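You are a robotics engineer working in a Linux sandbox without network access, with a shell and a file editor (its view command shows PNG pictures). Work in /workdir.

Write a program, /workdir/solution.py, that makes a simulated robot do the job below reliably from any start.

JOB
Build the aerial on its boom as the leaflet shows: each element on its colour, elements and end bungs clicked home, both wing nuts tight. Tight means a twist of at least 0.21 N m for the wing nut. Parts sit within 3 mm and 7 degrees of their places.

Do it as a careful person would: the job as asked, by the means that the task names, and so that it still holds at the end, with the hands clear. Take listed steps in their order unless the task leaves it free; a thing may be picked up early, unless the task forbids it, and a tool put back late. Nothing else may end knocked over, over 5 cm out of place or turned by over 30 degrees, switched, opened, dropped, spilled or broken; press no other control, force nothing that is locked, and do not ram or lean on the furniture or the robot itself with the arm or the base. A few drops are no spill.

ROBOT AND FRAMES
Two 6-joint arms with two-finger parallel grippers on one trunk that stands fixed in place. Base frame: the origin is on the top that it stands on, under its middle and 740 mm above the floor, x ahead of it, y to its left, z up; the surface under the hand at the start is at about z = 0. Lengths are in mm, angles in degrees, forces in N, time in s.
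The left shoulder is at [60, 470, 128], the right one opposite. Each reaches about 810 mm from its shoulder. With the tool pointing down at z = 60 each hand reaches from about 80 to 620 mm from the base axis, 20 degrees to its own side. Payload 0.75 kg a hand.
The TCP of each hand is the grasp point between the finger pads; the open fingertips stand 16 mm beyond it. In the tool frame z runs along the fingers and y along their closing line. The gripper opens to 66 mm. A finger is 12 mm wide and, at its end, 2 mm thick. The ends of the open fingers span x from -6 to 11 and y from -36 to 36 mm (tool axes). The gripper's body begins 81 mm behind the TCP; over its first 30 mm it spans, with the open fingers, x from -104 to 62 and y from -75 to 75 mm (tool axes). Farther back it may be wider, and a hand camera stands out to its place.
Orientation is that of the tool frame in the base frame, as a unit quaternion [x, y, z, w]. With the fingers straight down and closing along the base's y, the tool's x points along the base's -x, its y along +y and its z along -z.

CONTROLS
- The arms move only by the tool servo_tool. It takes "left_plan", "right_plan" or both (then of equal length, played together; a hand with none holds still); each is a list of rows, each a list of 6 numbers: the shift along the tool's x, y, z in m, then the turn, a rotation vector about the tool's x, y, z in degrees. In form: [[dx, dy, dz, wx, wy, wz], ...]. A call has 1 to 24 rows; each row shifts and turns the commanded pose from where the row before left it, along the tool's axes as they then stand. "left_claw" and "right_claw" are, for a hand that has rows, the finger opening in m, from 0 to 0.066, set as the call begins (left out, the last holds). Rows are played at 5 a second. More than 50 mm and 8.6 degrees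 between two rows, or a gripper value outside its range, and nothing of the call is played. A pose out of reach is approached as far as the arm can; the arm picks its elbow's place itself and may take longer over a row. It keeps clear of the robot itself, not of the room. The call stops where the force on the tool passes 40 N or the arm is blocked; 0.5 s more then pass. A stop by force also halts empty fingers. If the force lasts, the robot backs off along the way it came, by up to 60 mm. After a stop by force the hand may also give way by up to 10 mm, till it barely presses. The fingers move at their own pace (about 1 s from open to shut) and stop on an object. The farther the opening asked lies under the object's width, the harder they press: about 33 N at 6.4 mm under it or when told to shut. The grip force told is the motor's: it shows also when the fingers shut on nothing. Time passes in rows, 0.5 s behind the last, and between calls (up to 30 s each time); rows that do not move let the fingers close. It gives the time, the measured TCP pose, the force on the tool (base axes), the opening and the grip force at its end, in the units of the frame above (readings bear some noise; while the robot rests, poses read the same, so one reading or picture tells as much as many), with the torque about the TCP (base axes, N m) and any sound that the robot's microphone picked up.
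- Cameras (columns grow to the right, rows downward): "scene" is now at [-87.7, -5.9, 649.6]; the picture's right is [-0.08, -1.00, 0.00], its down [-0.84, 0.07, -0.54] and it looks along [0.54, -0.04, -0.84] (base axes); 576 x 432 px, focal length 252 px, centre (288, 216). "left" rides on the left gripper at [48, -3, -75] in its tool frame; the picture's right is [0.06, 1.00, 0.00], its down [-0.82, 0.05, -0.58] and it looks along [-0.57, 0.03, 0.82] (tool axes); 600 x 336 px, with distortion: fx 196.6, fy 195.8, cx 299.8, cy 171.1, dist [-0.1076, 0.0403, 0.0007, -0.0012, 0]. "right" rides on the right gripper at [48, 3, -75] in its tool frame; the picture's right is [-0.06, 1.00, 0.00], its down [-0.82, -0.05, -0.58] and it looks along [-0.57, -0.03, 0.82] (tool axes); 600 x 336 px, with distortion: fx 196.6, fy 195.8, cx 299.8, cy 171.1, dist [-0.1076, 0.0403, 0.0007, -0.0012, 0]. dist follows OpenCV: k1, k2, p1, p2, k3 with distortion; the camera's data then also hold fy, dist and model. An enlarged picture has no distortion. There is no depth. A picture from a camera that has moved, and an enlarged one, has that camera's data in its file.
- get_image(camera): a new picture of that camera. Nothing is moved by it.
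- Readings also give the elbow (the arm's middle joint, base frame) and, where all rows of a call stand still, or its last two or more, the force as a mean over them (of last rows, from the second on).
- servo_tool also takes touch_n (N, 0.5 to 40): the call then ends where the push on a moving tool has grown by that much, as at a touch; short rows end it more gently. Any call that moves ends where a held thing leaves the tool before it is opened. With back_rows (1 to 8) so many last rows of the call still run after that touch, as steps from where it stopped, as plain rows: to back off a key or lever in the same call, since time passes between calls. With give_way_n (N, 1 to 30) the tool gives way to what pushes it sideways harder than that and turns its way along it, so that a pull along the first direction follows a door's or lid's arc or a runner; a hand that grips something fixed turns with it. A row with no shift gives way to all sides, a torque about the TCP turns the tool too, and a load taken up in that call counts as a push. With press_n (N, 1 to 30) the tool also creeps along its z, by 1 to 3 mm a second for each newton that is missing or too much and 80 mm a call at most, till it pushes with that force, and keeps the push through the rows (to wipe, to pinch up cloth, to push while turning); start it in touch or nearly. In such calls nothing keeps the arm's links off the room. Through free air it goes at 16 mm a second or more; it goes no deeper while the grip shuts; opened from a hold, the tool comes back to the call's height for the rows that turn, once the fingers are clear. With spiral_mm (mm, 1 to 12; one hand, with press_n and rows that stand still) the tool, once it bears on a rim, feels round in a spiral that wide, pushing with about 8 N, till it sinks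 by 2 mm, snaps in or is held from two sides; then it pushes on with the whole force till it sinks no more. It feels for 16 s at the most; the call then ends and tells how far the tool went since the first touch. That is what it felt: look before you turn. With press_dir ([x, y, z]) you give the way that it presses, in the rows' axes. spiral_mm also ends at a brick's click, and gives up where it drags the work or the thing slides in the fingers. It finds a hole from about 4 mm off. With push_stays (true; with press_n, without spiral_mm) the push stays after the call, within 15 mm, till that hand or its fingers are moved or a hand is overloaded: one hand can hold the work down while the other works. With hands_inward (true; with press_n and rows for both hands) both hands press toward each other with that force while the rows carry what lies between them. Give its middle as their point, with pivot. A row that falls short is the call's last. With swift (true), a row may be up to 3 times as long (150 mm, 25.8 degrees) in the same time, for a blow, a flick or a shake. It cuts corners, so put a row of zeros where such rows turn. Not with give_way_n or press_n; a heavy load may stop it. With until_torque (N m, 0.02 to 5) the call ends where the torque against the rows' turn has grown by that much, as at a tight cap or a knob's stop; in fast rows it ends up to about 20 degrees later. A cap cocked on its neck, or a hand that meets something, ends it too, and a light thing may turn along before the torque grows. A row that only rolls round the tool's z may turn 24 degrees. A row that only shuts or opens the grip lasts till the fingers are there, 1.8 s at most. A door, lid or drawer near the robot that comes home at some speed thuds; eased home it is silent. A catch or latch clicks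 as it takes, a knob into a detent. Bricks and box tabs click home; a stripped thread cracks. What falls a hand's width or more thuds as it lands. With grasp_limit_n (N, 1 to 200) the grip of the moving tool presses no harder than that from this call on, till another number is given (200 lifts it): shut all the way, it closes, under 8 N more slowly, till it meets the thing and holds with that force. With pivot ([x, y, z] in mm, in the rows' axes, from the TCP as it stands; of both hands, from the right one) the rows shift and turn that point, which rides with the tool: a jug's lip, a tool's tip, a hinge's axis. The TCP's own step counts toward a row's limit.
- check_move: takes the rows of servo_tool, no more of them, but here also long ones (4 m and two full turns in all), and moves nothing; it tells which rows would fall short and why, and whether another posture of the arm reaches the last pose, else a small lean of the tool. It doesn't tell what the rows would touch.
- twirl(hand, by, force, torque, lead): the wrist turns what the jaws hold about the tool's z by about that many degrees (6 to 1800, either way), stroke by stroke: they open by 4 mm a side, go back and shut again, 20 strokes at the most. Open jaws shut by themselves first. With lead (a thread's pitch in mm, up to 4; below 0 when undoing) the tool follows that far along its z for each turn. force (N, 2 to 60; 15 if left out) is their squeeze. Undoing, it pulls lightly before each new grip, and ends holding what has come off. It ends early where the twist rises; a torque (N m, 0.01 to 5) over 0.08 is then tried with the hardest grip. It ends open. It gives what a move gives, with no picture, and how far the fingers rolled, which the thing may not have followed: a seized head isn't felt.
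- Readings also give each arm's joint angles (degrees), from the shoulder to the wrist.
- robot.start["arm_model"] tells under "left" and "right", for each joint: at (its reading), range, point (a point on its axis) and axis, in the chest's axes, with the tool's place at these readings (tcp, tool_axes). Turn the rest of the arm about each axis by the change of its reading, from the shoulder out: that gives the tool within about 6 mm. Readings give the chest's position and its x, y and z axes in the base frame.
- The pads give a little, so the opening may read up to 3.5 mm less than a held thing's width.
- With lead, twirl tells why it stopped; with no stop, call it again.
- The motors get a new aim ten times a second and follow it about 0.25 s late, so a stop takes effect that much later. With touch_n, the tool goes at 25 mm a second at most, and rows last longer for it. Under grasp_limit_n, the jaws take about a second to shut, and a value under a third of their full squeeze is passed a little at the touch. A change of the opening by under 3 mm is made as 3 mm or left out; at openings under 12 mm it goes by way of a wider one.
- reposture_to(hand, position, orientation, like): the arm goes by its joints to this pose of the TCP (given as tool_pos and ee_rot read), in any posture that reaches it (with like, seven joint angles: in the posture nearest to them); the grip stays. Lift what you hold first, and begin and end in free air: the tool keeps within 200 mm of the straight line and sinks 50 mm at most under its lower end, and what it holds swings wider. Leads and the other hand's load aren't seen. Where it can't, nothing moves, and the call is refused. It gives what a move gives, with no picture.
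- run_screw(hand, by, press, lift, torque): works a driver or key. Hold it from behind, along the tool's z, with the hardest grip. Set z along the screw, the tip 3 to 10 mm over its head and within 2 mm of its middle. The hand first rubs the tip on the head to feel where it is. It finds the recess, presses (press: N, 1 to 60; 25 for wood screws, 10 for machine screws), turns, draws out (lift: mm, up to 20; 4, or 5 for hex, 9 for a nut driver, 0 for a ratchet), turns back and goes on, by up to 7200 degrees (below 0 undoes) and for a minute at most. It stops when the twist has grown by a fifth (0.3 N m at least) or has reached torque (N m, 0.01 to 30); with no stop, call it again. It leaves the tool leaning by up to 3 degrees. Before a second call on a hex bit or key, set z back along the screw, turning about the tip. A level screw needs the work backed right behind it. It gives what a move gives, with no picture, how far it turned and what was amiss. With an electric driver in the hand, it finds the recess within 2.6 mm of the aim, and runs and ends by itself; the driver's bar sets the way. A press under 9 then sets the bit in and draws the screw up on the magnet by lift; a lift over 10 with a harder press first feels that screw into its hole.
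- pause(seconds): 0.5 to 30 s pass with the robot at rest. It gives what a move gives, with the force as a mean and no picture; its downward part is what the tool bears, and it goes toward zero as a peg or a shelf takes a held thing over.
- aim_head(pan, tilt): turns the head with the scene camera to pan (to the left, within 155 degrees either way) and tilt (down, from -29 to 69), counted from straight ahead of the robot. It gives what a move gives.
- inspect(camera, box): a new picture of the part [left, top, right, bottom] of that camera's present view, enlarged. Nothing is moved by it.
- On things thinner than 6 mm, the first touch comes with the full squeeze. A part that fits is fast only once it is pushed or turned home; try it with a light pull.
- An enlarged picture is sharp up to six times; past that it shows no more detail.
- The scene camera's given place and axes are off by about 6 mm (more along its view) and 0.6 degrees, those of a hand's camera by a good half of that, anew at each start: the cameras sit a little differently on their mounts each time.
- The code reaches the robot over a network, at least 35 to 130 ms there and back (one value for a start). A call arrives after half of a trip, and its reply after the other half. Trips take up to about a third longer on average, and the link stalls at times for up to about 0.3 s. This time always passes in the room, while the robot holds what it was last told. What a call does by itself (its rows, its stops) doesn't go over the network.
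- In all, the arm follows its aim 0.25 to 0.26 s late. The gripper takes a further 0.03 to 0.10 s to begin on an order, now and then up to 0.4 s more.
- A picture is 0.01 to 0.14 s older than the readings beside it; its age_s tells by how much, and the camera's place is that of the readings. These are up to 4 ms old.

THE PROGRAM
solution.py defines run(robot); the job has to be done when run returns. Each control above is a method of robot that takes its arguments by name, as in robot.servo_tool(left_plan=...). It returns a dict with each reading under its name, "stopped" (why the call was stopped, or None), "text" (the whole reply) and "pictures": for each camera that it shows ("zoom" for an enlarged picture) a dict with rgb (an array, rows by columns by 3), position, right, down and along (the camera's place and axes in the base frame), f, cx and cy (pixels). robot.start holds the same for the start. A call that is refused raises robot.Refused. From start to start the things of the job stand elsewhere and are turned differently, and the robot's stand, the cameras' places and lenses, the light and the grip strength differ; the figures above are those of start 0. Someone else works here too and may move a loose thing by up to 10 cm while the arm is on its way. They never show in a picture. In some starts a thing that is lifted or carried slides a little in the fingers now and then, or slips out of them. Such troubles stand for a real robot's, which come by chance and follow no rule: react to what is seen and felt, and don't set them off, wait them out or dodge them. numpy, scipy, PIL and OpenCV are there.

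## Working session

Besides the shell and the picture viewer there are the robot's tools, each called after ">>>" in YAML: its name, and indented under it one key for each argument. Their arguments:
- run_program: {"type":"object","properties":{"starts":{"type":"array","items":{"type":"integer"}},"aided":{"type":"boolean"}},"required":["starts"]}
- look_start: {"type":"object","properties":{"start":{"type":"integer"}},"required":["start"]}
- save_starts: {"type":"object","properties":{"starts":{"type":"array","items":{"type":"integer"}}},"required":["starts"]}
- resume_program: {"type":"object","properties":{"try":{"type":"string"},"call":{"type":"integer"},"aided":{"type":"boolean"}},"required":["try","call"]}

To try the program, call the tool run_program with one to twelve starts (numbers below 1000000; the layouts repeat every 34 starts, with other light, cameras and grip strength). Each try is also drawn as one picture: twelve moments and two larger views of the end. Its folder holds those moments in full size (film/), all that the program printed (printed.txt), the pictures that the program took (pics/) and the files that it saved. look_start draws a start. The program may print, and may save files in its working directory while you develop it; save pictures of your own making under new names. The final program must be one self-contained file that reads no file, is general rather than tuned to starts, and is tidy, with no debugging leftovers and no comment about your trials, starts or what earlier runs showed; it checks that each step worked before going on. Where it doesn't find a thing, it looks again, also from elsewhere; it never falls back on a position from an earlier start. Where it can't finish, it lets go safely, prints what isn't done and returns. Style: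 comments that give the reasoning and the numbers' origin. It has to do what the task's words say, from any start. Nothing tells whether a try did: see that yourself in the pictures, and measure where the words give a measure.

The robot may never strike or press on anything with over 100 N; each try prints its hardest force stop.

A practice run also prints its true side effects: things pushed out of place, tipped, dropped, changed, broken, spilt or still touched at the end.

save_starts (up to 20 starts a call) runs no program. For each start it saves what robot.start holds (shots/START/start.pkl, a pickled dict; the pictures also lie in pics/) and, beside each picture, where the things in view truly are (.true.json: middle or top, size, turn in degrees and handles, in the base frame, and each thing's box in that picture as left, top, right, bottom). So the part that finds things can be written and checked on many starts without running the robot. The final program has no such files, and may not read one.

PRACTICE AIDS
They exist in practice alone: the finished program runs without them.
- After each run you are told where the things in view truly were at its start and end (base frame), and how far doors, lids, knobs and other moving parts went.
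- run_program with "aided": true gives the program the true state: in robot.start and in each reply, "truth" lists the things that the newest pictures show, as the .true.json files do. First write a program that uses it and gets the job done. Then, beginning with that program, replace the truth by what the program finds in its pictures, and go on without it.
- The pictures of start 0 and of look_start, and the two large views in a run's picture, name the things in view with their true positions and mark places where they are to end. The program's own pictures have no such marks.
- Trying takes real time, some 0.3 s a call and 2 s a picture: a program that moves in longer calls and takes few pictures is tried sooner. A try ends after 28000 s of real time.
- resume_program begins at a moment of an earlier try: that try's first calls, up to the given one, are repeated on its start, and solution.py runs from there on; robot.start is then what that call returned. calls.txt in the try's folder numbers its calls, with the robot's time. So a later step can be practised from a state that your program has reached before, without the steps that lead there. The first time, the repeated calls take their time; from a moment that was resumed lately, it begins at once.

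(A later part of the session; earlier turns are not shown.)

View /workdir/pics/a.png

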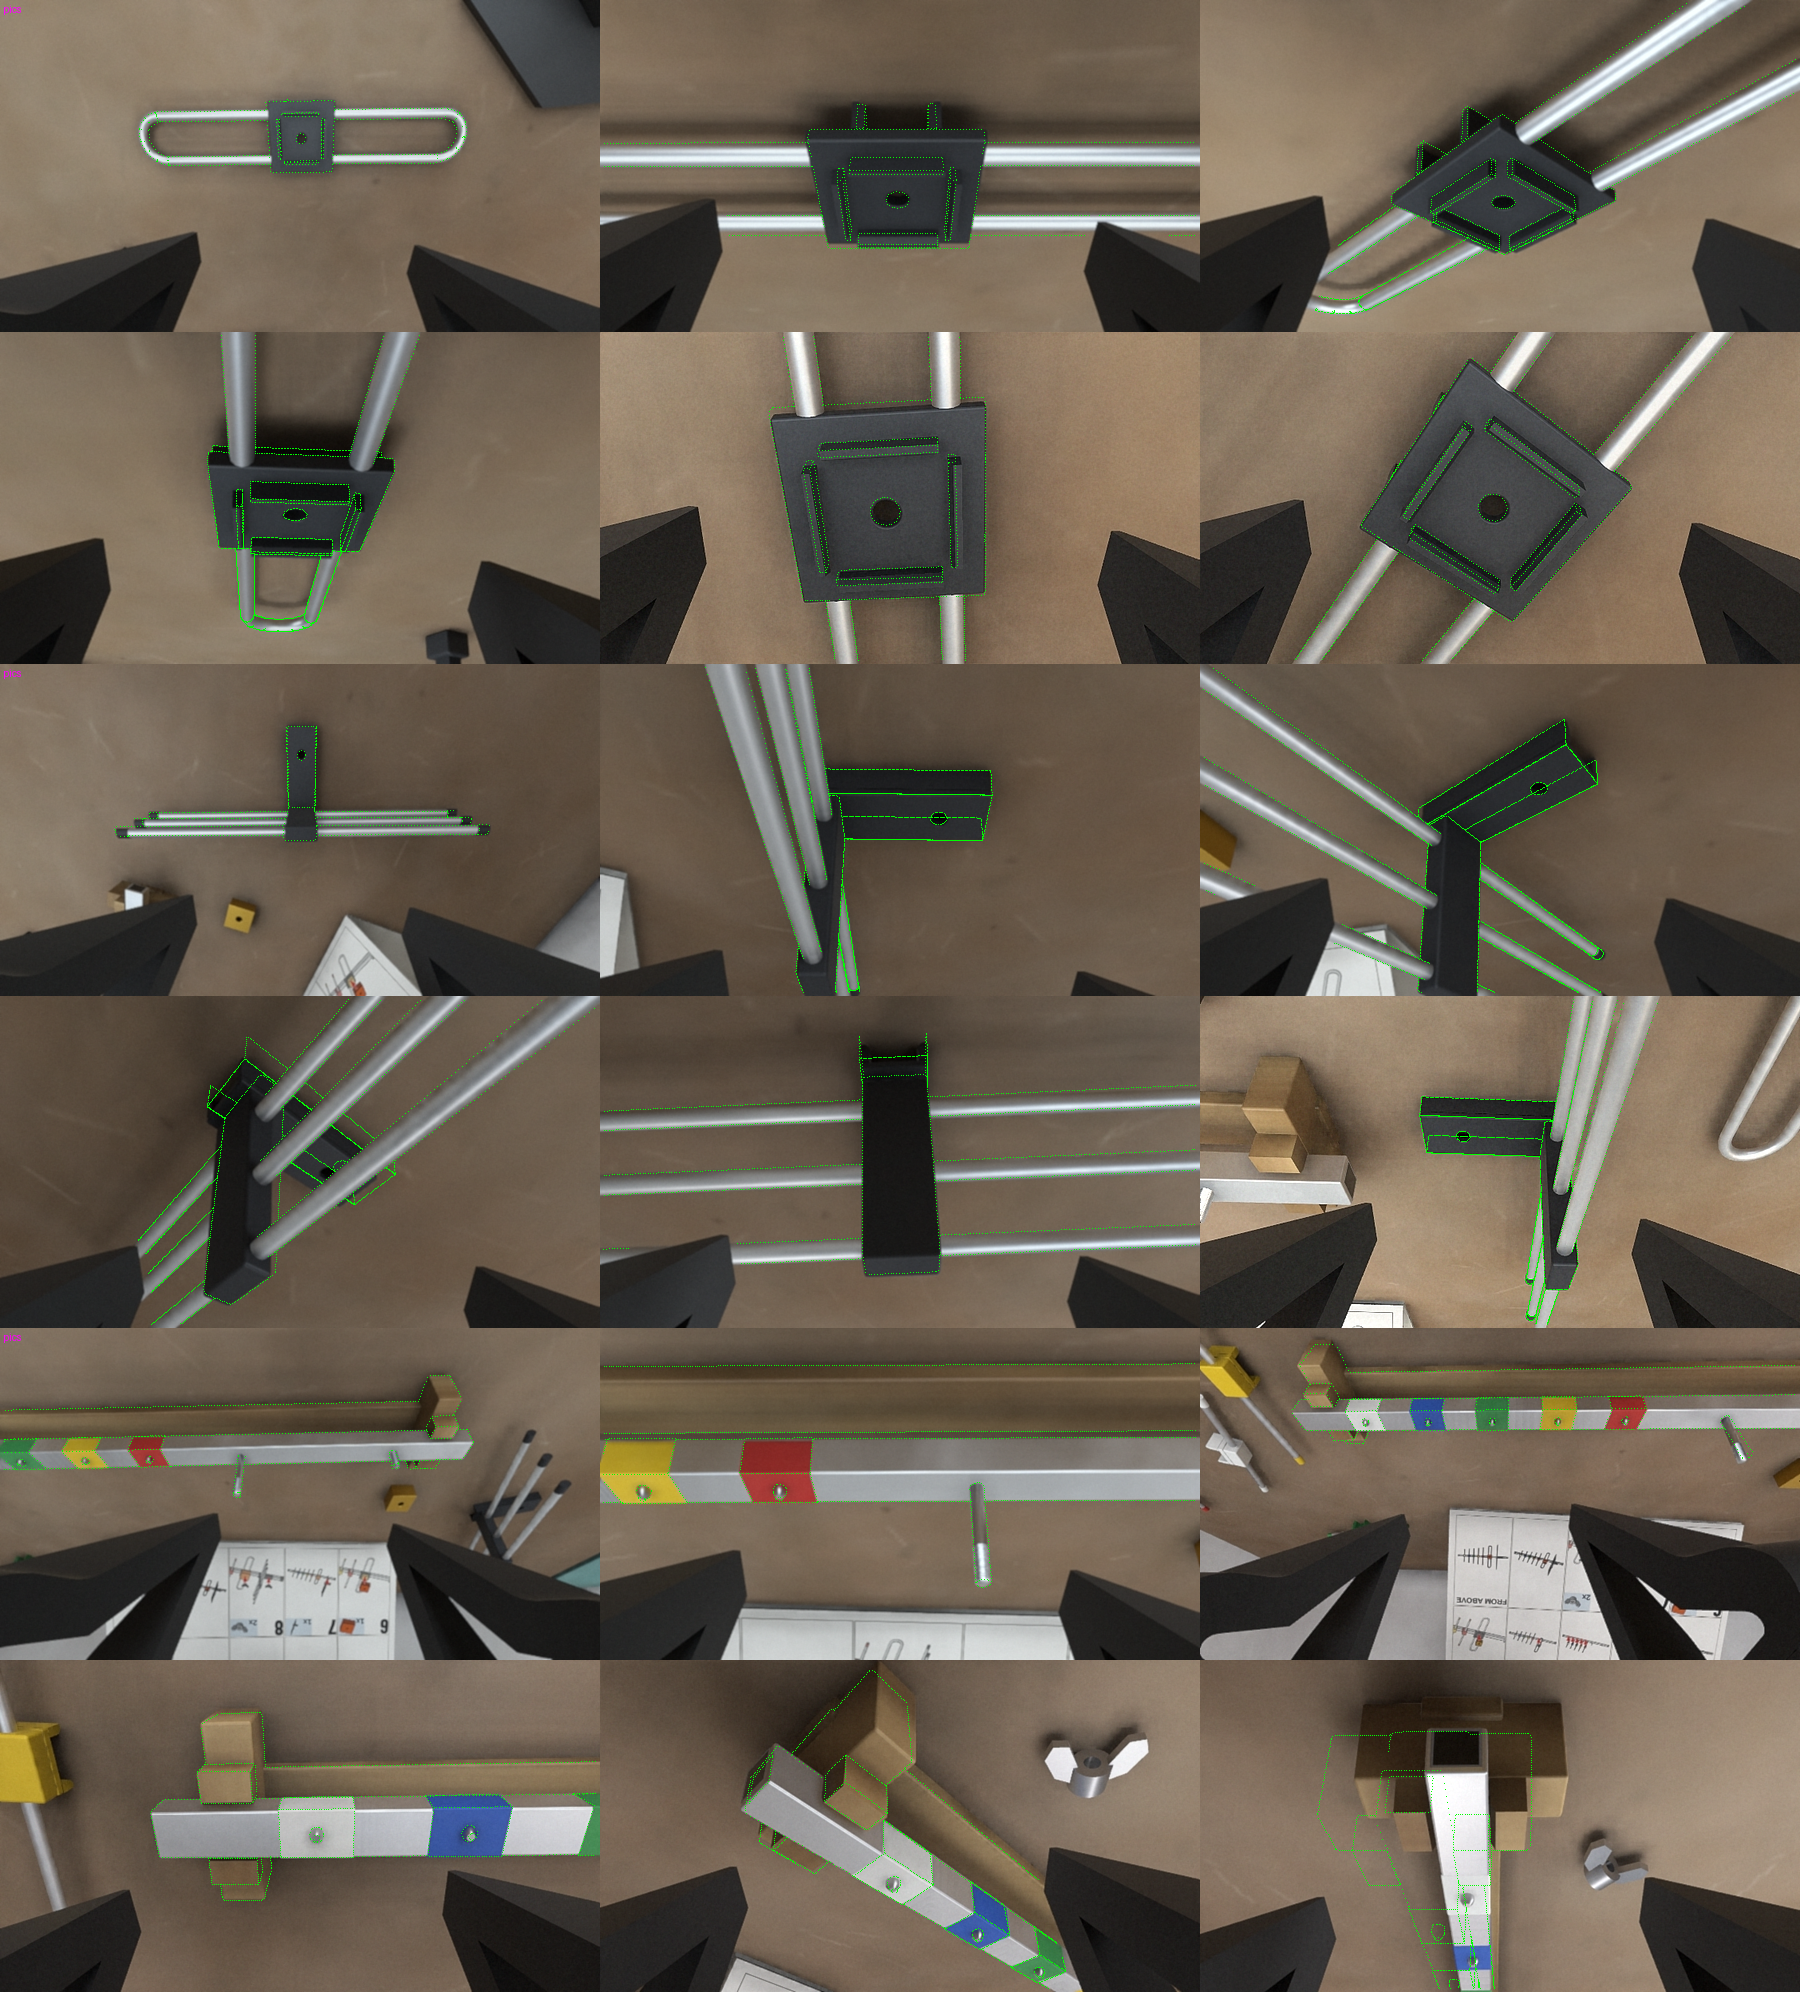

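```bash
cd /workdir && ls -la . src tools exp runs
```

```text
.:
total 48
drwxr-xr-x  9 agent agent 4096 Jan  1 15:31 .
drwxr-xr-x 22 root  root  4096 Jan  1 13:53 ..
drwxr-xr-x  2 agent agent 4096 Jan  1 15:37 exp
drwxr-xr-x  2 agent agent 4096 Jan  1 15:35 pics
drwxr-xr-x  9 agent agent 4096 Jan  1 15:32 runs
drwxr-xr-x 22 agent agent 4096 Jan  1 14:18 shots
-rw-r--r--  1 agent agent 4398 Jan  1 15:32 solution.py
drwxr-xr-x  2 agent agent 4096 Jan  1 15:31 src
drwxr-xr-x  3 agent agent 4096 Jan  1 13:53 start0
drwxr-xr-x  2 agent agent 4096 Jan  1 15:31 tools

exp:
total 52
drwxr-xr-x 2 agent agent 4096 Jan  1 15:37 .
drwxr-xr-x 9 agent agent 4096 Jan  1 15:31 ..
-rw-r--r-- 1 agent agent 1210 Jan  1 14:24 e1.py
-rw-r--r-- 1 agent agent 1418 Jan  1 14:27 e2.py
-rw-r--r-- 1 agent agent 1867 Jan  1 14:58 e3.py
-rw-r--r-- 1 agent agent 1422 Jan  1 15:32 e4.py
-rw-r--r-- 1 agent agent  752 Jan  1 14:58 kin.py
-rw-r--r-- 1 agent agent 2224 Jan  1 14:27 lib0.py
-rw-r--r-- 1 agent agent 2343 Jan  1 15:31 m1.py
-rw-r--r-- 1 agent agent 4416 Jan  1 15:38 m2.py
-rw-r--r-- 1 agent agent 2077 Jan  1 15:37 m3.py
-rw-r--r-- 1 agent agent 1442 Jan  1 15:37 m4.py

runs:
total 36
drwxr-xr-x 9 agent agent 4096 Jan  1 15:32 .
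drwxr-xr-x 9 agent agent 4096 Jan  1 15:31 ..
drwxr-xr-x 3 agent agent 4096 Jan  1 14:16 001_start0
drwxr-xr-x 4 agent agent 4096 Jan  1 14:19 003_start0
drwxr-xr-x 4 agent agent 4096 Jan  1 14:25 004_start1
drwxr-xr-x 4 agent agent 4096 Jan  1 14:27 005_start1
drwxr-xr-x 4 agent agent 4096 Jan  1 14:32 006_start1
drwxr-xr-x 4 agent agent 4096 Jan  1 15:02 007_start0
drwxr-xr-x 4 agent agent 4096 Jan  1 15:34 008_start16

src:
total 36
drwxr-xr-x 2 agent agent 4096 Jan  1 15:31 .
drwxr-xr-x 9 agent agent 4096 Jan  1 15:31 ..
-rw-r--r-- 1 agent agent  131 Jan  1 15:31 00_head.py
-rw-r--r-- 1 agent agent 1555 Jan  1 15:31 10_frames.py
-rw-r--r-- 1 agent agent 5265 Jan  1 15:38 20_shape.py
-rw-r--r-- 1 agent agent 9529 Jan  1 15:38 40_view.py

tools:
total 16
drwxr-xr-x 2 agent agent 4096 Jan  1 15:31 .
drwxr-xr-x 9 agent agent 4096 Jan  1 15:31 ..
-rw-r--r-- 1 agent agent 2784 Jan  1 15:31 dev.py
-rw-r--r-- 1 agent agent  605 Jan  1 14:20 sheet.py
```

```bash
cd /workdir && cat src/00_head.py src/10_frames.py src/20_shape.py src/40_view.py
```

```text
import itertools

import cv2
import numpy as np
from scipy.spatial import ConvexHull
from scipy.spatial.transform import Rotation


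# ---------------------------------------------------------------------------------------------
# Frames: 4 x 4 matrices, in mm and degrees
# ---------------------------------------------------------------------------------------------

def shift(x=0.0, y=0.0, z=0.0):
    frame = np.eye(4)
    frame[:3, 3] = x, y, z
    return frame


def turn(x=0.0, y=0.0, z=0.0):
    """The frame turned by the rotation vector (x, y, z)."""
    frame = np.eye(4)
    frame[:3, :3] = cv2.Rodrigues(np.radians([x, y, z], dtype=float))[0]
    return frame


def inv(frame):
    back = np.eye(4)
    back[:3, :3] = frame[:3, :3].T
    back[:3, 3] = -frame[:3, :3].T @ frame[:3, 3]
    return back


def carry(frame, points):
    return np.asarray(points, float) @ frame[:3, :3].T + frame[:3, 3]


def gap(frame, goal):
    """Shift and rotation vector, in base axes, that take one frame to another."""
    rotation = Rotation.from_matrix(goal[:3, :3] @ frame[:3, :3].T)
    return np.r_[goal[:3, 3] - frame[:3, 3], rotation.as_rotvec(degrees=True)]


def nudge(frame, step):
    """The frame moved by a gap: turned about its own origin, then shifted."""
    moved = turn(*step[3:]) @ frame
    moved[:3, 3] = frame[:3, 3] + step[:3]
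    return moved


def apart(frame, goal):
    """Distance and angle between two frames."""
    step = gap(frame, goal)
    return np.linalg.norm(step[:3]), np.linalg.norm(step[3:])


def raised(frame, height):
    return shift(z=height) @ frame


DOWN = turn(y=180)                  # fingers straight down, closing along the base's y


# ---------------------------------------------------------------------------------------------
# Shapes: unions of convex solids, for drawing edges and for finding collisions
# ---------------------------------------------------------------------------------------------

def box(xs, ys, zs, rounding=0.0):
    """Corners of a box, each side given as (from, to) or as a width about zero."""
    spans = [np.sort(s) if np.ndim(s) else np.array([-s / 2, s / 2]) for s in (xs, ys, zs)]
    corners = np.array(list(itertools.product(*spans)), float)
    if not rounding:
        return corners
    fan = np.array([d for d in itertools.product(range(3), repeat=3) if max(d) == 2], float)
    fan = fan[(fan == 0).any(1)]
    fan = np.unique(fan / np.linalg.norm(fan, axis=1)[:, None], axis=0)
    out = np.sign(corners - corners.mean(0))
    return np.vstack([c + rounding * s * (fan - 1) for c, s in zip(corners, out)])


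def ring(centre, axis, radius, count=16):
    axis = np.asarray(axis, float) / np.linalg.norm(axis)
    u = np.cross(axis, np.eye(3)[np.argmin(abs(axis))])
    u /= np.linalg.norm(u)
    angle = np.linspace(0, 2 * np.pi, count, endpoint=False)[:, None]
    return np.asarray(centre) + radius * (np.cos(angle) * u + np.sin(angle) * np.cross(axis, u))


def rod(start, end, radius, count=16):
    axis = np.subtract(end, start)
    return np.vstack([ring(start, axis, radius, count), ring(end, axis, radius, count)])


def plate(outline, axis, span):
    """An outline in the two other axes, drawn out along `axis`."""
    return np.vstack([np.insert(np.array(outline, float), axis, s, axis=1) for s in span])


class Shape:
    """Solids are (corner points, paint); marks are closed outlines drawn on a face."""

    def __init__(self, solids, marks=()):
        self.solids = [np.asarray(points, float) for points, _ in solids]
        self.paints = [paint for _, paint in solids]
        ends, normals, planes, glossy, first = [], [], [], [], 0
        for points, paint in zip(self.solids, self.paints):
            hull = ConvexHull(points)
            planes.append(np.unique(hull.equations.round(5), axis=0))
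            for face, (corners, others) in enumerate(zip(hull.simplices, hull.neighbors)):
                for k, other in enumerate(others):
                    pair = hull.equations[[face, other], :3]
                    if face < other and pair[0] @ pair[1] < 0.9999:
                        ends.append(first + np.delete(corners, k))
                        normals.append(pair)
                        glossy.append(paint == "rod")
            first += len(points)
        self.solid_edges = len(ends)
        for outline, normal in marks:
            count = len(outline)
            ends += [first + np.array([k, (k + 1) % count]) for k in range(count)]
            normals += [[normal, normal]] * count
            first += count
        self.corners = np.vstack(self.solids + [outline for outline, _ in marks])
        self.ends, self.normals = np.array(ends), np.array(normals, float)
        # Facets that meet at under 32 degrees stand for a curved face and show no edge.
        self.sharp = (self.normals[:, 0] * self.normals[:, 1]).sum(1) < 0.85
        self.sharp[self.solid_edges:] = True
        self.glossy = np.r_[glossy, np.zeros(len(ends) - len(glossy), bool)]
        self.planes = np.vstack(planes)
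        self.starts = np.cumsum([0] + [len(p) for p in planes[:-1]])
        self.low, self.high = self.corners.min(0), self.corners.max(0)
        self.middle = (self.low + self.high) / 2
        self.radius = np.linalg.norm(self.high - self.middle)

    def hides(self, points, eye, margin=-0.15):
        """Which points (own frame) lie behind the shape, grown by `margin`, seen from `eye`."""
        here = points @ self.planes[:, :3].T + self.planes[:, 3] - margin
        there = self.planes[:, :3] @ eye + self.planes[:, 3] - margin
        with np.errstate(divide="ignore", invalid="ignore"):
            crossing = here / (here - there)
        enter = np.where(here > 0, np.where(there > 0, 2.0, crossing), 0.0)
        leave = np.where((here <= 0) & (there > 0), crossing, 1.0)
        return (np.maximum.reduceat(enter, self.starts, 1)
                < np.minimum.reduceat(leave, self.starts, 1)).any(1)

    def distance(self, points):
        """A lower bound of each point's distance from the shape; below zero inside."""
        above = points @ self.planes[:, :3].T + self.planes[:, 3]
        return np.maximum.reduceat(above, self.starts, 1).min(1)

    def edge_points(self, eye, spacing):
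        """Points along the outlines and creases that face `eye`: (edge number, share of it)."""
        a, b = self.corners[self.ends].transpose(1, 0, 2)
        facing = np.einsum("ijk,ik->ij", self.normals, eye - a) > 0
        shown = np.flatnonzero((facing[:, 0] != facing[:, 1]) | (facing[:, 0] & self.sharp))
        sight = (a[shown] + b[shown]) / 2 - eye
        length = np.linalg.norm(np.cross(b[shown] - a[shown], sight), axis=1)
        reach = np.r_[0, np.cumsum(length / np.linalg.norm(sight, axis=1))]
        along = np.arange(spacing / 2, reach[-1], spacing)
        k = np.searchsorted(reach, along) - 1
        return shown[k], (along - reach[k]) / (reach[k + 1] - reach[k])


# ---------------------------------------------------------------------------------------------
# Seeing: a shape's pose is found by laying its edges on the edges in a picture
# ---------------------------------------------------------------------------------------------

class View:
    """An enlarged picture (these have no distortion) with its camera."""

    def __init__(self, picture, blockers=()):
        self.rgb = np.asarray(picture["rgb"])
        self.size = np.array(self.rgb.shape[1::-1])
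        self.focal = np.array([picture["f"], picture.get("fy", picture["f"])])
        self.centre = np.array([picture["cx"], picture["cy"]]) - 0.5    # in array indices
        axes = np.column_stack([picture[k] for k in ("right", "down", "along")])
        self.frame = shift(*picture["position"])
        self.frame[:3, :3] = Rotation.from_matrix(axes).as_matrix()
        self.blockers = list(blockers)          # (shape, pose, margin) of what may be in the way
        self.slopes = {}

    @property
    def eye(self):
        return self.frame[:3, 3]

    def project(self, points):
        local = (np.asarray(points, float) - self.eye) @ self.frame[:3, :3]
        return self.centre + self.focal * local[..., :2] / np.maximum(local[..., 2:], 1e-3)

    def on_plane(self, pixels, height):
        flat = (np.asarray(pixels, float) - self.centre) / self.focal
        rays = np.concatenate([flat, np.ones_like(flat[..., :1])], -1) @ self.frame[:3, :3].T
        return self.eye + rays * (height - self.eye[2]) / np.minimum(rays[..., 2:], -1e-3)

    def scale(self, point):
        """Pixels to the mm at a point."""
        return self.focal[0] / max((point - self.eye) @ self.frame[:3, 2], 10.0)

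    def shows(self, points, border=3):
        pixels = self.project(points)
        seen = ((pixels > border) & (pixels < self.size - 1 - border)).all(1)
        for shape, pose, margin in self.blockers:
            back = inv(pose)
            seen[seen] = ~shape.hides(carry(back, points[seen]), carry(back, self.eye), margin)
        return seen

    def slope(self, blur):
        """Gradients along the columns and rows: three of colour, and one of brownness.

        Those of colour are taken over the local brightness, so edges on black parts count too."""
        if blur not in self.slopes:
            image = cv2.GaussianBlur(self.rgb.astype(np.float32), (0, 0), blur)
            grey = cv2.transform(image, np.full((1, 3), 1 / 3))
            level = cv2.GaussianBlur(grey, (0, 0), 3 * blur) + 25
            # Shadows change the grey level alone, so the two colour differences weigh more.
            mixed = cv2.transform(image, np.array([[.33, .33, .33], [1.2, -1.2, 0], [.7, .7, -1.4]]))
            layers = cv2.merge([mixed, (image[..., 0] - image[..., 2]) / (grey + 25)])
            gain = cv2.merge([1 / level] * 3 + [np.ones_like(level)])
            self.slopes[blur] = [cv2.Sobel(layers, cv2.CV_32F, *d, scale=blur / 8) * gain
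                                 for d in ((1, 0), (0, 1))]
        return self.slopes[blur]


class Outline:
    """The points of a shape's edges that a view should show, with their normals in the picture."""

    def __init__(self, view, shape, pose, spacing=4.0, limit=600):
        eye = carry(inv(pose), view.eye)
        nearest = carry(pose, np.clip(eye, shape.low, shape.high))
        edge, share = shape.edge_points(eye, spacing * np.linalg.norm(nearest - view.eye)
                                        / view.focal[0])
        a, b = shape.corners[shape.ends[edge]].transpose(1, 0, 2)
        points = a + share[:, None] * (b - a)
        keep = np.flatnonzero(view.shows(carry(pose, points)))
        keep = keep[::len(keep) // (2 * limit) + 1]
        keep = keep[~shape.hides(points[keep], eye)]
        self.view, self.edge, self.share, self.points = view, edge[keep], share[keep], points[keep]
        self.glossy = shape.glossy[self.edge]
        self.pixels = view.project(carry(pose, self.points))
        run = (b - a)[keep] / np.linalg.norm((b - a)[keep], axis=1)[:, None]
        tangent = view.project(carry(pose, self.points + 0.1 * run)) - self.pixels
        self.normals = tangent[:, ::-1] * [1, -1] / (np.linalg.norm(tangent, axis=1)[:, None] + 1e-9)

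    def __len__(self):
        return len(self.points)

    def contrast(self, pixels, blur):
        """How strong an edge runs the way of each point's own, at a row of pixels for each point.

        Also how far to trust it: a rod's highlights look like edges, but its true outline is
        told from them by the change from brown to grey."""
        u, v = (np.ascontiguousarray(pixels[..., k], np.float32) for k in (0, 1))
        du, dv = (cv2.remap(g, u, v, cv2.INTER_LINEAR) for g in self.view.slope(blur))
        nu, nv = (self.normals[:, k, None, None].astype(np.float32) for k in (0, 1))
        across, along = du * nu + dv * nv, du * nv - dv * nu
        across, along, brown = (np.sqrt(np.einsum("ijk,ijk->ij", g, g))
                                for g in (across[..., :3], along[..., :3], across[..., 3:]))
        trust = np.where(self.glossy[:, None], 0.15 + 0.85 * edge_weight(1.5 * brown), 1.0)
        return np.maximum(across - 1.5 * along, 0), trust

    def edges_near(self, reach, blur):
        """For each point the four strongest edges on its normal: their offsets and weights."""
        steps = np.arange(-reach - 1, reach + 2)
        line = self.pixels[:, None] + steps[:, None] * self.normals[:, None]
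        profile, trust = self.contrast(line, blur)
        left, middle, right = profile[:, :-2], profile[:, 1:-1], profile[:, 2:]
        peaks = np.where((middle >= left) & (middle > right), middle, 0)
        offsets = steps[1:-1] + 0.5 * (left - right) / np.minimum(left - 2 * middle + right, -1e-6)
        weights = edge_weight(peaks) * trust[:, 1:-1]
        best = np.argsort(-weights, 1)[:, :4]
        return (np.take_along_axis(offsets, best, 1).clip(-reach, reach),
                np.take_along_axis(weights, best, 1))


def edge_weight(contrast):
    """0 for the grain of a picture (under 0.01), near 1 for any real border (over 0.06)."""
    return contrast ** 2 / (contrast ** 2 + 0.03 ** 2)


def refine(views, shape, pose, prior, spread, reaches=(10, 5, 3)):
    """Least squares on the edges, held to `prior` by `spread` (x, y, z in mm, three turns).

    Gives the pose and the share of the shape's visible edges that the pictures bear out."""
    pivot = shift(*shape.middle)
    stiffness = np.diag(1 / np.square(spread, dtype=float))
    support = 0.0
    for reach in reaches:
        lines = [o for o in (Outline(v, shape, pose) for v in views) if len(o)]
        if sum(map(len, lines)) < 12:
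            return pose, 0.0
        found = [o.edges_near(reach, 1.0 if reach < 8 else 1.5) for o in lines]
        for width in np.geomspace(reach / 2, max(reach / 5, 0.7), 5):
            middle = pose @ pivot
            normal, pull = stiffness.copy(), stiffness @ gap(middle, prior @ pivot)
            votes = []
            for o, (offsets, weights) in zip(lines, found):
                points = carry(pose, o.points)
                moved = ((o.view.project(points) - o.pixels) * o.normals).sum(1)
                misses = offsets - moved[:, None]
                fits = weights * np.exp(-0.5 * (misses / width) ** 2)
                pick = np.arange(len(o)), fits.argmax(1)
                local = (points - o.view.eye) @ o.view.frame[:3, :3]
                sideways = o.normals * o.view.focal / local[:, 2:]
                inward = -(sideways * local[:, :2]).sum(1) / local[:, 2]
                by_shift = np.column_stack([sideways, inward]) @ o.view.frame[:3, :3].T
                rates = np.hstack([by_shift, np.radians(np.cross(points - middle[:3, 3], by_shift))])
                # Neighbouring points err together: about ten of them count as one measurement.
                weighed = rates.T * fits[pick] / (10 * width ** 2)
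                normal += weighed @ rates
                pull += weighed @ misses[pick]
                votes.append((weights * np.exp(-0.5 * (misses / 1.2) ** 2)).max(1))
            pose = nudge(middle, np.linalg.solve(normal, pull)) @ inv(pivot)
            support = np.concatenate(votes).mean()
    return pose, support


def slide(view, shape, pose, reach):
    """Moves a pose across the view, by up to `reach` mm, to where its edges fit best."""
    outline = Outline(view, shape, pose, limit=150)
    if len(outline) < 8:
        return pose, 0.0
    middle = carry(pose, shape.middle)
    scale = view.scale(middle)
    stride = max(2.0, reach * scale / 22)
    line = np.arange(-np.ceil(reach * scale / stride), np.ceil(reach * scale / stride) + 1) * stride
    steps = np.stack(np.meshgrid(line, line), -1).reshape(-1, 2)
    blur = 1.5 if stride < 3 else 2.5 if stride < 6 else 4.0
    contrast, trust = outline.contrast(outline.pixels[:, None] + steps, blur)
    score = (edge_weight(contrast / 2) * trust).mean(0)
    return shift(*view.frame[:3, :2] @ steps[score.argmax()] / scale) @ pose, score.max()


def locate(views, shape, guesses, reach, spread, keep=3):
    """The best fit from any of the guessed poses, each up to `reach` mm off."""
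    slid = sorted((slide(views[0], shape, g, reach) for g in guesses), key=lambda s: -s[1])
    reaches = (16, 8, 4, 3) if views[0].scale(guesses[0][:3, 3]) > 3 else (5, 3, 2)
    return max((refine(views, shape, pose, pose, spread, reaches) for pose, _ in slid[:keep]),
               key=lambda fit: fit[1])
```

```bash
cd /workdir && cat tools/dev.py exp/lib0.py exp/kin.py
```

```text
import glob, pickle, json, time, sys
for f in sorted(glob.glob('/workdir/src/*.py')): exec(compile(open(f).read(),f,'exec'))
np.set_printoptions(precision=2, suppress=True, linewidth=200)
from PIL import Image
def overlay(view,items,k=1):
    im=cv2.resize(view.rgb,None,fx=k,fy=k,interpolation=cv2.INTER_CUBIC).copy()
    for n,(shape,pose) in enumerate(items):
        o=Outline(view,shape,pose,spacing=3/k,limit=3000)
        for u in o.pixels:
            x,y=np.round((u+.5)*k-.5).astype(int); im[y,x]=[(0,255,0),(255,0,255),(0,255,255),(255,255,0)][n%4]
    return im
def sheet(ims,cols,out,labels=None):
    w=max(i.shape[1] for i in ims); h=max(i.shape[0] for i in ims); rows=(len(ims)+cols-1)//cols
    s=np.zeros((h*rows,w*cols,3),np.uint8)
    for k,i in enumerate(ims):
        y,x=h*(k//cols),w*(k%cols); s[y:y+i.shape[0],x:x+i.shape[1]]=i
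        if labels: cv2.putText(s,labels[k],(x+3,y+14),cv2.FONT_HERSHEY_SIMPLEX,.45,(255,255,0),1)
    Image.fromarray(s).save(out)
def loadpic(path):
    d=json.load(open(path.replace('.png','.json'))); d['rgb']=np.array(Image.open(path).convert('RGB')); return d
def tool_of(r,h):
    T=shift(*r[h+'_tool_pos']); T[:3,:3]=Rotation.from_quat(r[h+'_ee_rot']).as_matrix(); return T
def fit_shape(make,par,free,data,iters=4,reach=5):
    """data: list of [view,pose,prior,spread]; fits the free parameters with the poses."""
    for it in range(iters):
        shape=make(par); N=np.eye(len(free))*1/1.0**2; g=np.zeros(len(free)); sup=[]
        dV=[]
        for k in free:
            q=dict(par); q[k]+=1e-3; dV.append((make(q).corners-shape.corners)/1e-3)
        for d in data:
            view,pose,prior,spread=d
            pose,s=refine([view],shape,pose,pose,spread,(reach,3)); d[1]=pose; sup.append(s)
            o=Outline(view,shape,pose,spacing=2,limit=3000); off,w=o.edges_near(reach,1.0)
            wd=reach/2 if it<iters-2 else 1.2
            fits=w*np.exp(-.5*(off/wd)**2); pk=np.arange(len(o)),fits.argmax(1); r=off[pk]; w=fits[pk]/20
            cols=[]
            def col(P,e): return ((view.project(P)-o.pixels)*o.normals).sum(1)/e
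            for j in range(6): cols.append(col(carry(nudge(pose,np.eye(6)[j]*1e-3),o.points),1e-3))
            for D in dV:
                a,b=D[shape.ends[o.edge]].transpose(1,0,2); cols.append(col(carry(pose,o.points+1e-3*(a+o.share[:,None]*(b-a))),1e-3))
            J=np.array(cols).T; A=(J.T*w)@J; bb=(J.T*w)@r; A[:6,:6]+=np.diag(1/np.square(spread))
            K=np.linalg.solve(A[:6,:6],A[:6,6:]); N+=A[6:,6:]-A[6:,:6]@K; g+=bb[6:]-K.T@bb[:6]
        st=np.linalg.solve(N,g)
        for k,s in zip(free,st): par[k]+=s
    print({k:(round(float(par[k]),2),round(float(s),2)) for k,s in zip(free,np.sqrt(np.diag(np.linalg.inv(N))))},np.array(sup))
    return make(par)
import numpy as np, json, time, pickle
from scipy.spatial.transform import Rotation as Rot
np.set_printoptions(precision=2, suppress=True, linewidth=200)
DOWN = np.diag([-1.,1,-1])
def Rz(a): return Rot.from_euler('z',a,degrees=True).as_matrix()
def Ry(a): return Rot.from_euler('y',a,degrees=True).as_matrix()
def Rx(a): return Rot.from_euler('x',a,degrees=True).as_matrix()
class Bot:
    def __init__(s, robot):
        s.r=robot; s.last=robot.start; s.log=[]
    def pose(s,h): return np.array(s.last[h+'_tool_pos'],float), Rot.from_quat(s.last[h+'_ee_rot']).as_matrix()
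    def servo(s,**k):
        s.last=s.r.servo_tool(**k)
        if s.last['stopped']: print('STOP',s.last['stopped'])
        return s.last
    def rows(s,p0,R0,p1,R1,step=30,ang=8):
        rv=Rot.from_matrix(R0.T@R1).as_rotvec(degrees=True)
        n=max(1,int(np.ceil(max(np.linalg.norm(p1-p0)/step,np.linalg.norm(rv)/ang))))
        out=[];R=R0
        for i in range(n):
            out.append(list(R.T@(p1-p0)/n/1000)+list(rv/n)); R=R@Rot.from_rotvec(rv/n,degrees=True).as_matrix()
        return out
    def go(s,h,p,R,step=30,claw=None,**k):
        p0,R0=s.pose(h); rows=s.rows(p0,R0,np.array(p,float),R,step)
        if claw is not None: k[h+'_claw']=claw/1000
        for i in range(0,len(rows),24): s.servo(**{h+'_plan':rows[i:i+24]},**k)
        q,Q=s.pose(h)
        print(h,'go',np.array(p),'err',q-p,Rot.from_matrix(Q@R.T).as_rotvec(degrees=True),'F',s.last[h+'_wrist_force'],'j',s.last[h+'_joint angles'])
    def zoom(s,cam,box):
        r=s.r.inspect(camera=cam,box=[int(b) for b in box]); return r['pictures']['zoom']
    def pic(s,cam): return s.r.get_image(camera=cam)['pictures'][cam]
def proj(c,P):
    d=np.array(P,float)-c['position']; z=d@c['along']
    return np.array([c['cx']+c['f']*(d@c['right'])/z, c['cy']+c['f']*(d@c['down'])/z])
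def shot(b,h,P,half,name):
    c=b.pic(h); u=proj(c,P); d=np.linalg.norm(np.array(P)-c['position'])
    w=max(50,c['f']*half/d*600/336); hh=w*336/600
    u=np.clip(u,[w,hh],[600-w,336-hh])
    z=b.zoom(h,[u[0]-w,u[1]-hh,u[0]+w,u[1]+hh])
    b.log.append((name,h,c,z,{k:v for k,v in b.last.items() if k not in('pictures','text')}))
def save(b): pickle.dump(b.log,open('log.pkl','wb'))
SH={'left':np.array([60,470,128.1]),'right':np.array([60,-470,128.1])}
def fk(h,q):
    R1=Rz(q[0]); R2=R1@Ry(q[1]); e=SH[h]+R2@[59.55,0,300.]
    R3=R2@Ry(q[2]); w=e+R3@[0,0,300.]
    R=R3@Rz(q[3])@Ry(q[4])@Rz(q[5])
    return w+R@[0,0,199.7],R
def ik(h,p,R):
    w=np.array(p)-R[:,2]*199.7-SH[h]
    q1=np.degrees(np.arctan2(w[1],w[0])); r=np.hypot(w[0],w[1]); d=np.hypot(r,w[2]); a=np.hypot(59.55,300)
    c=(d*d-a*a-300**2)/(2*a*300)
    if abs(c)>1: return None
    el=np.arccos(c); up=np.arctan2(r,w[2])-np.arctan2(300*np.sin(el),a+300*np.cos(el))
    off=np.degrees(np.arctan2(59.55,300)); q2=np.degrees(up)-off; q3=np.degrees(el)+off
    M=(Rz(q1)@Ry(q2+q3)).T@R
    return np.array([q1,q2,q3,*Rot.from_matrix(M).as_euler('ZYZ',degrees=True)])
```

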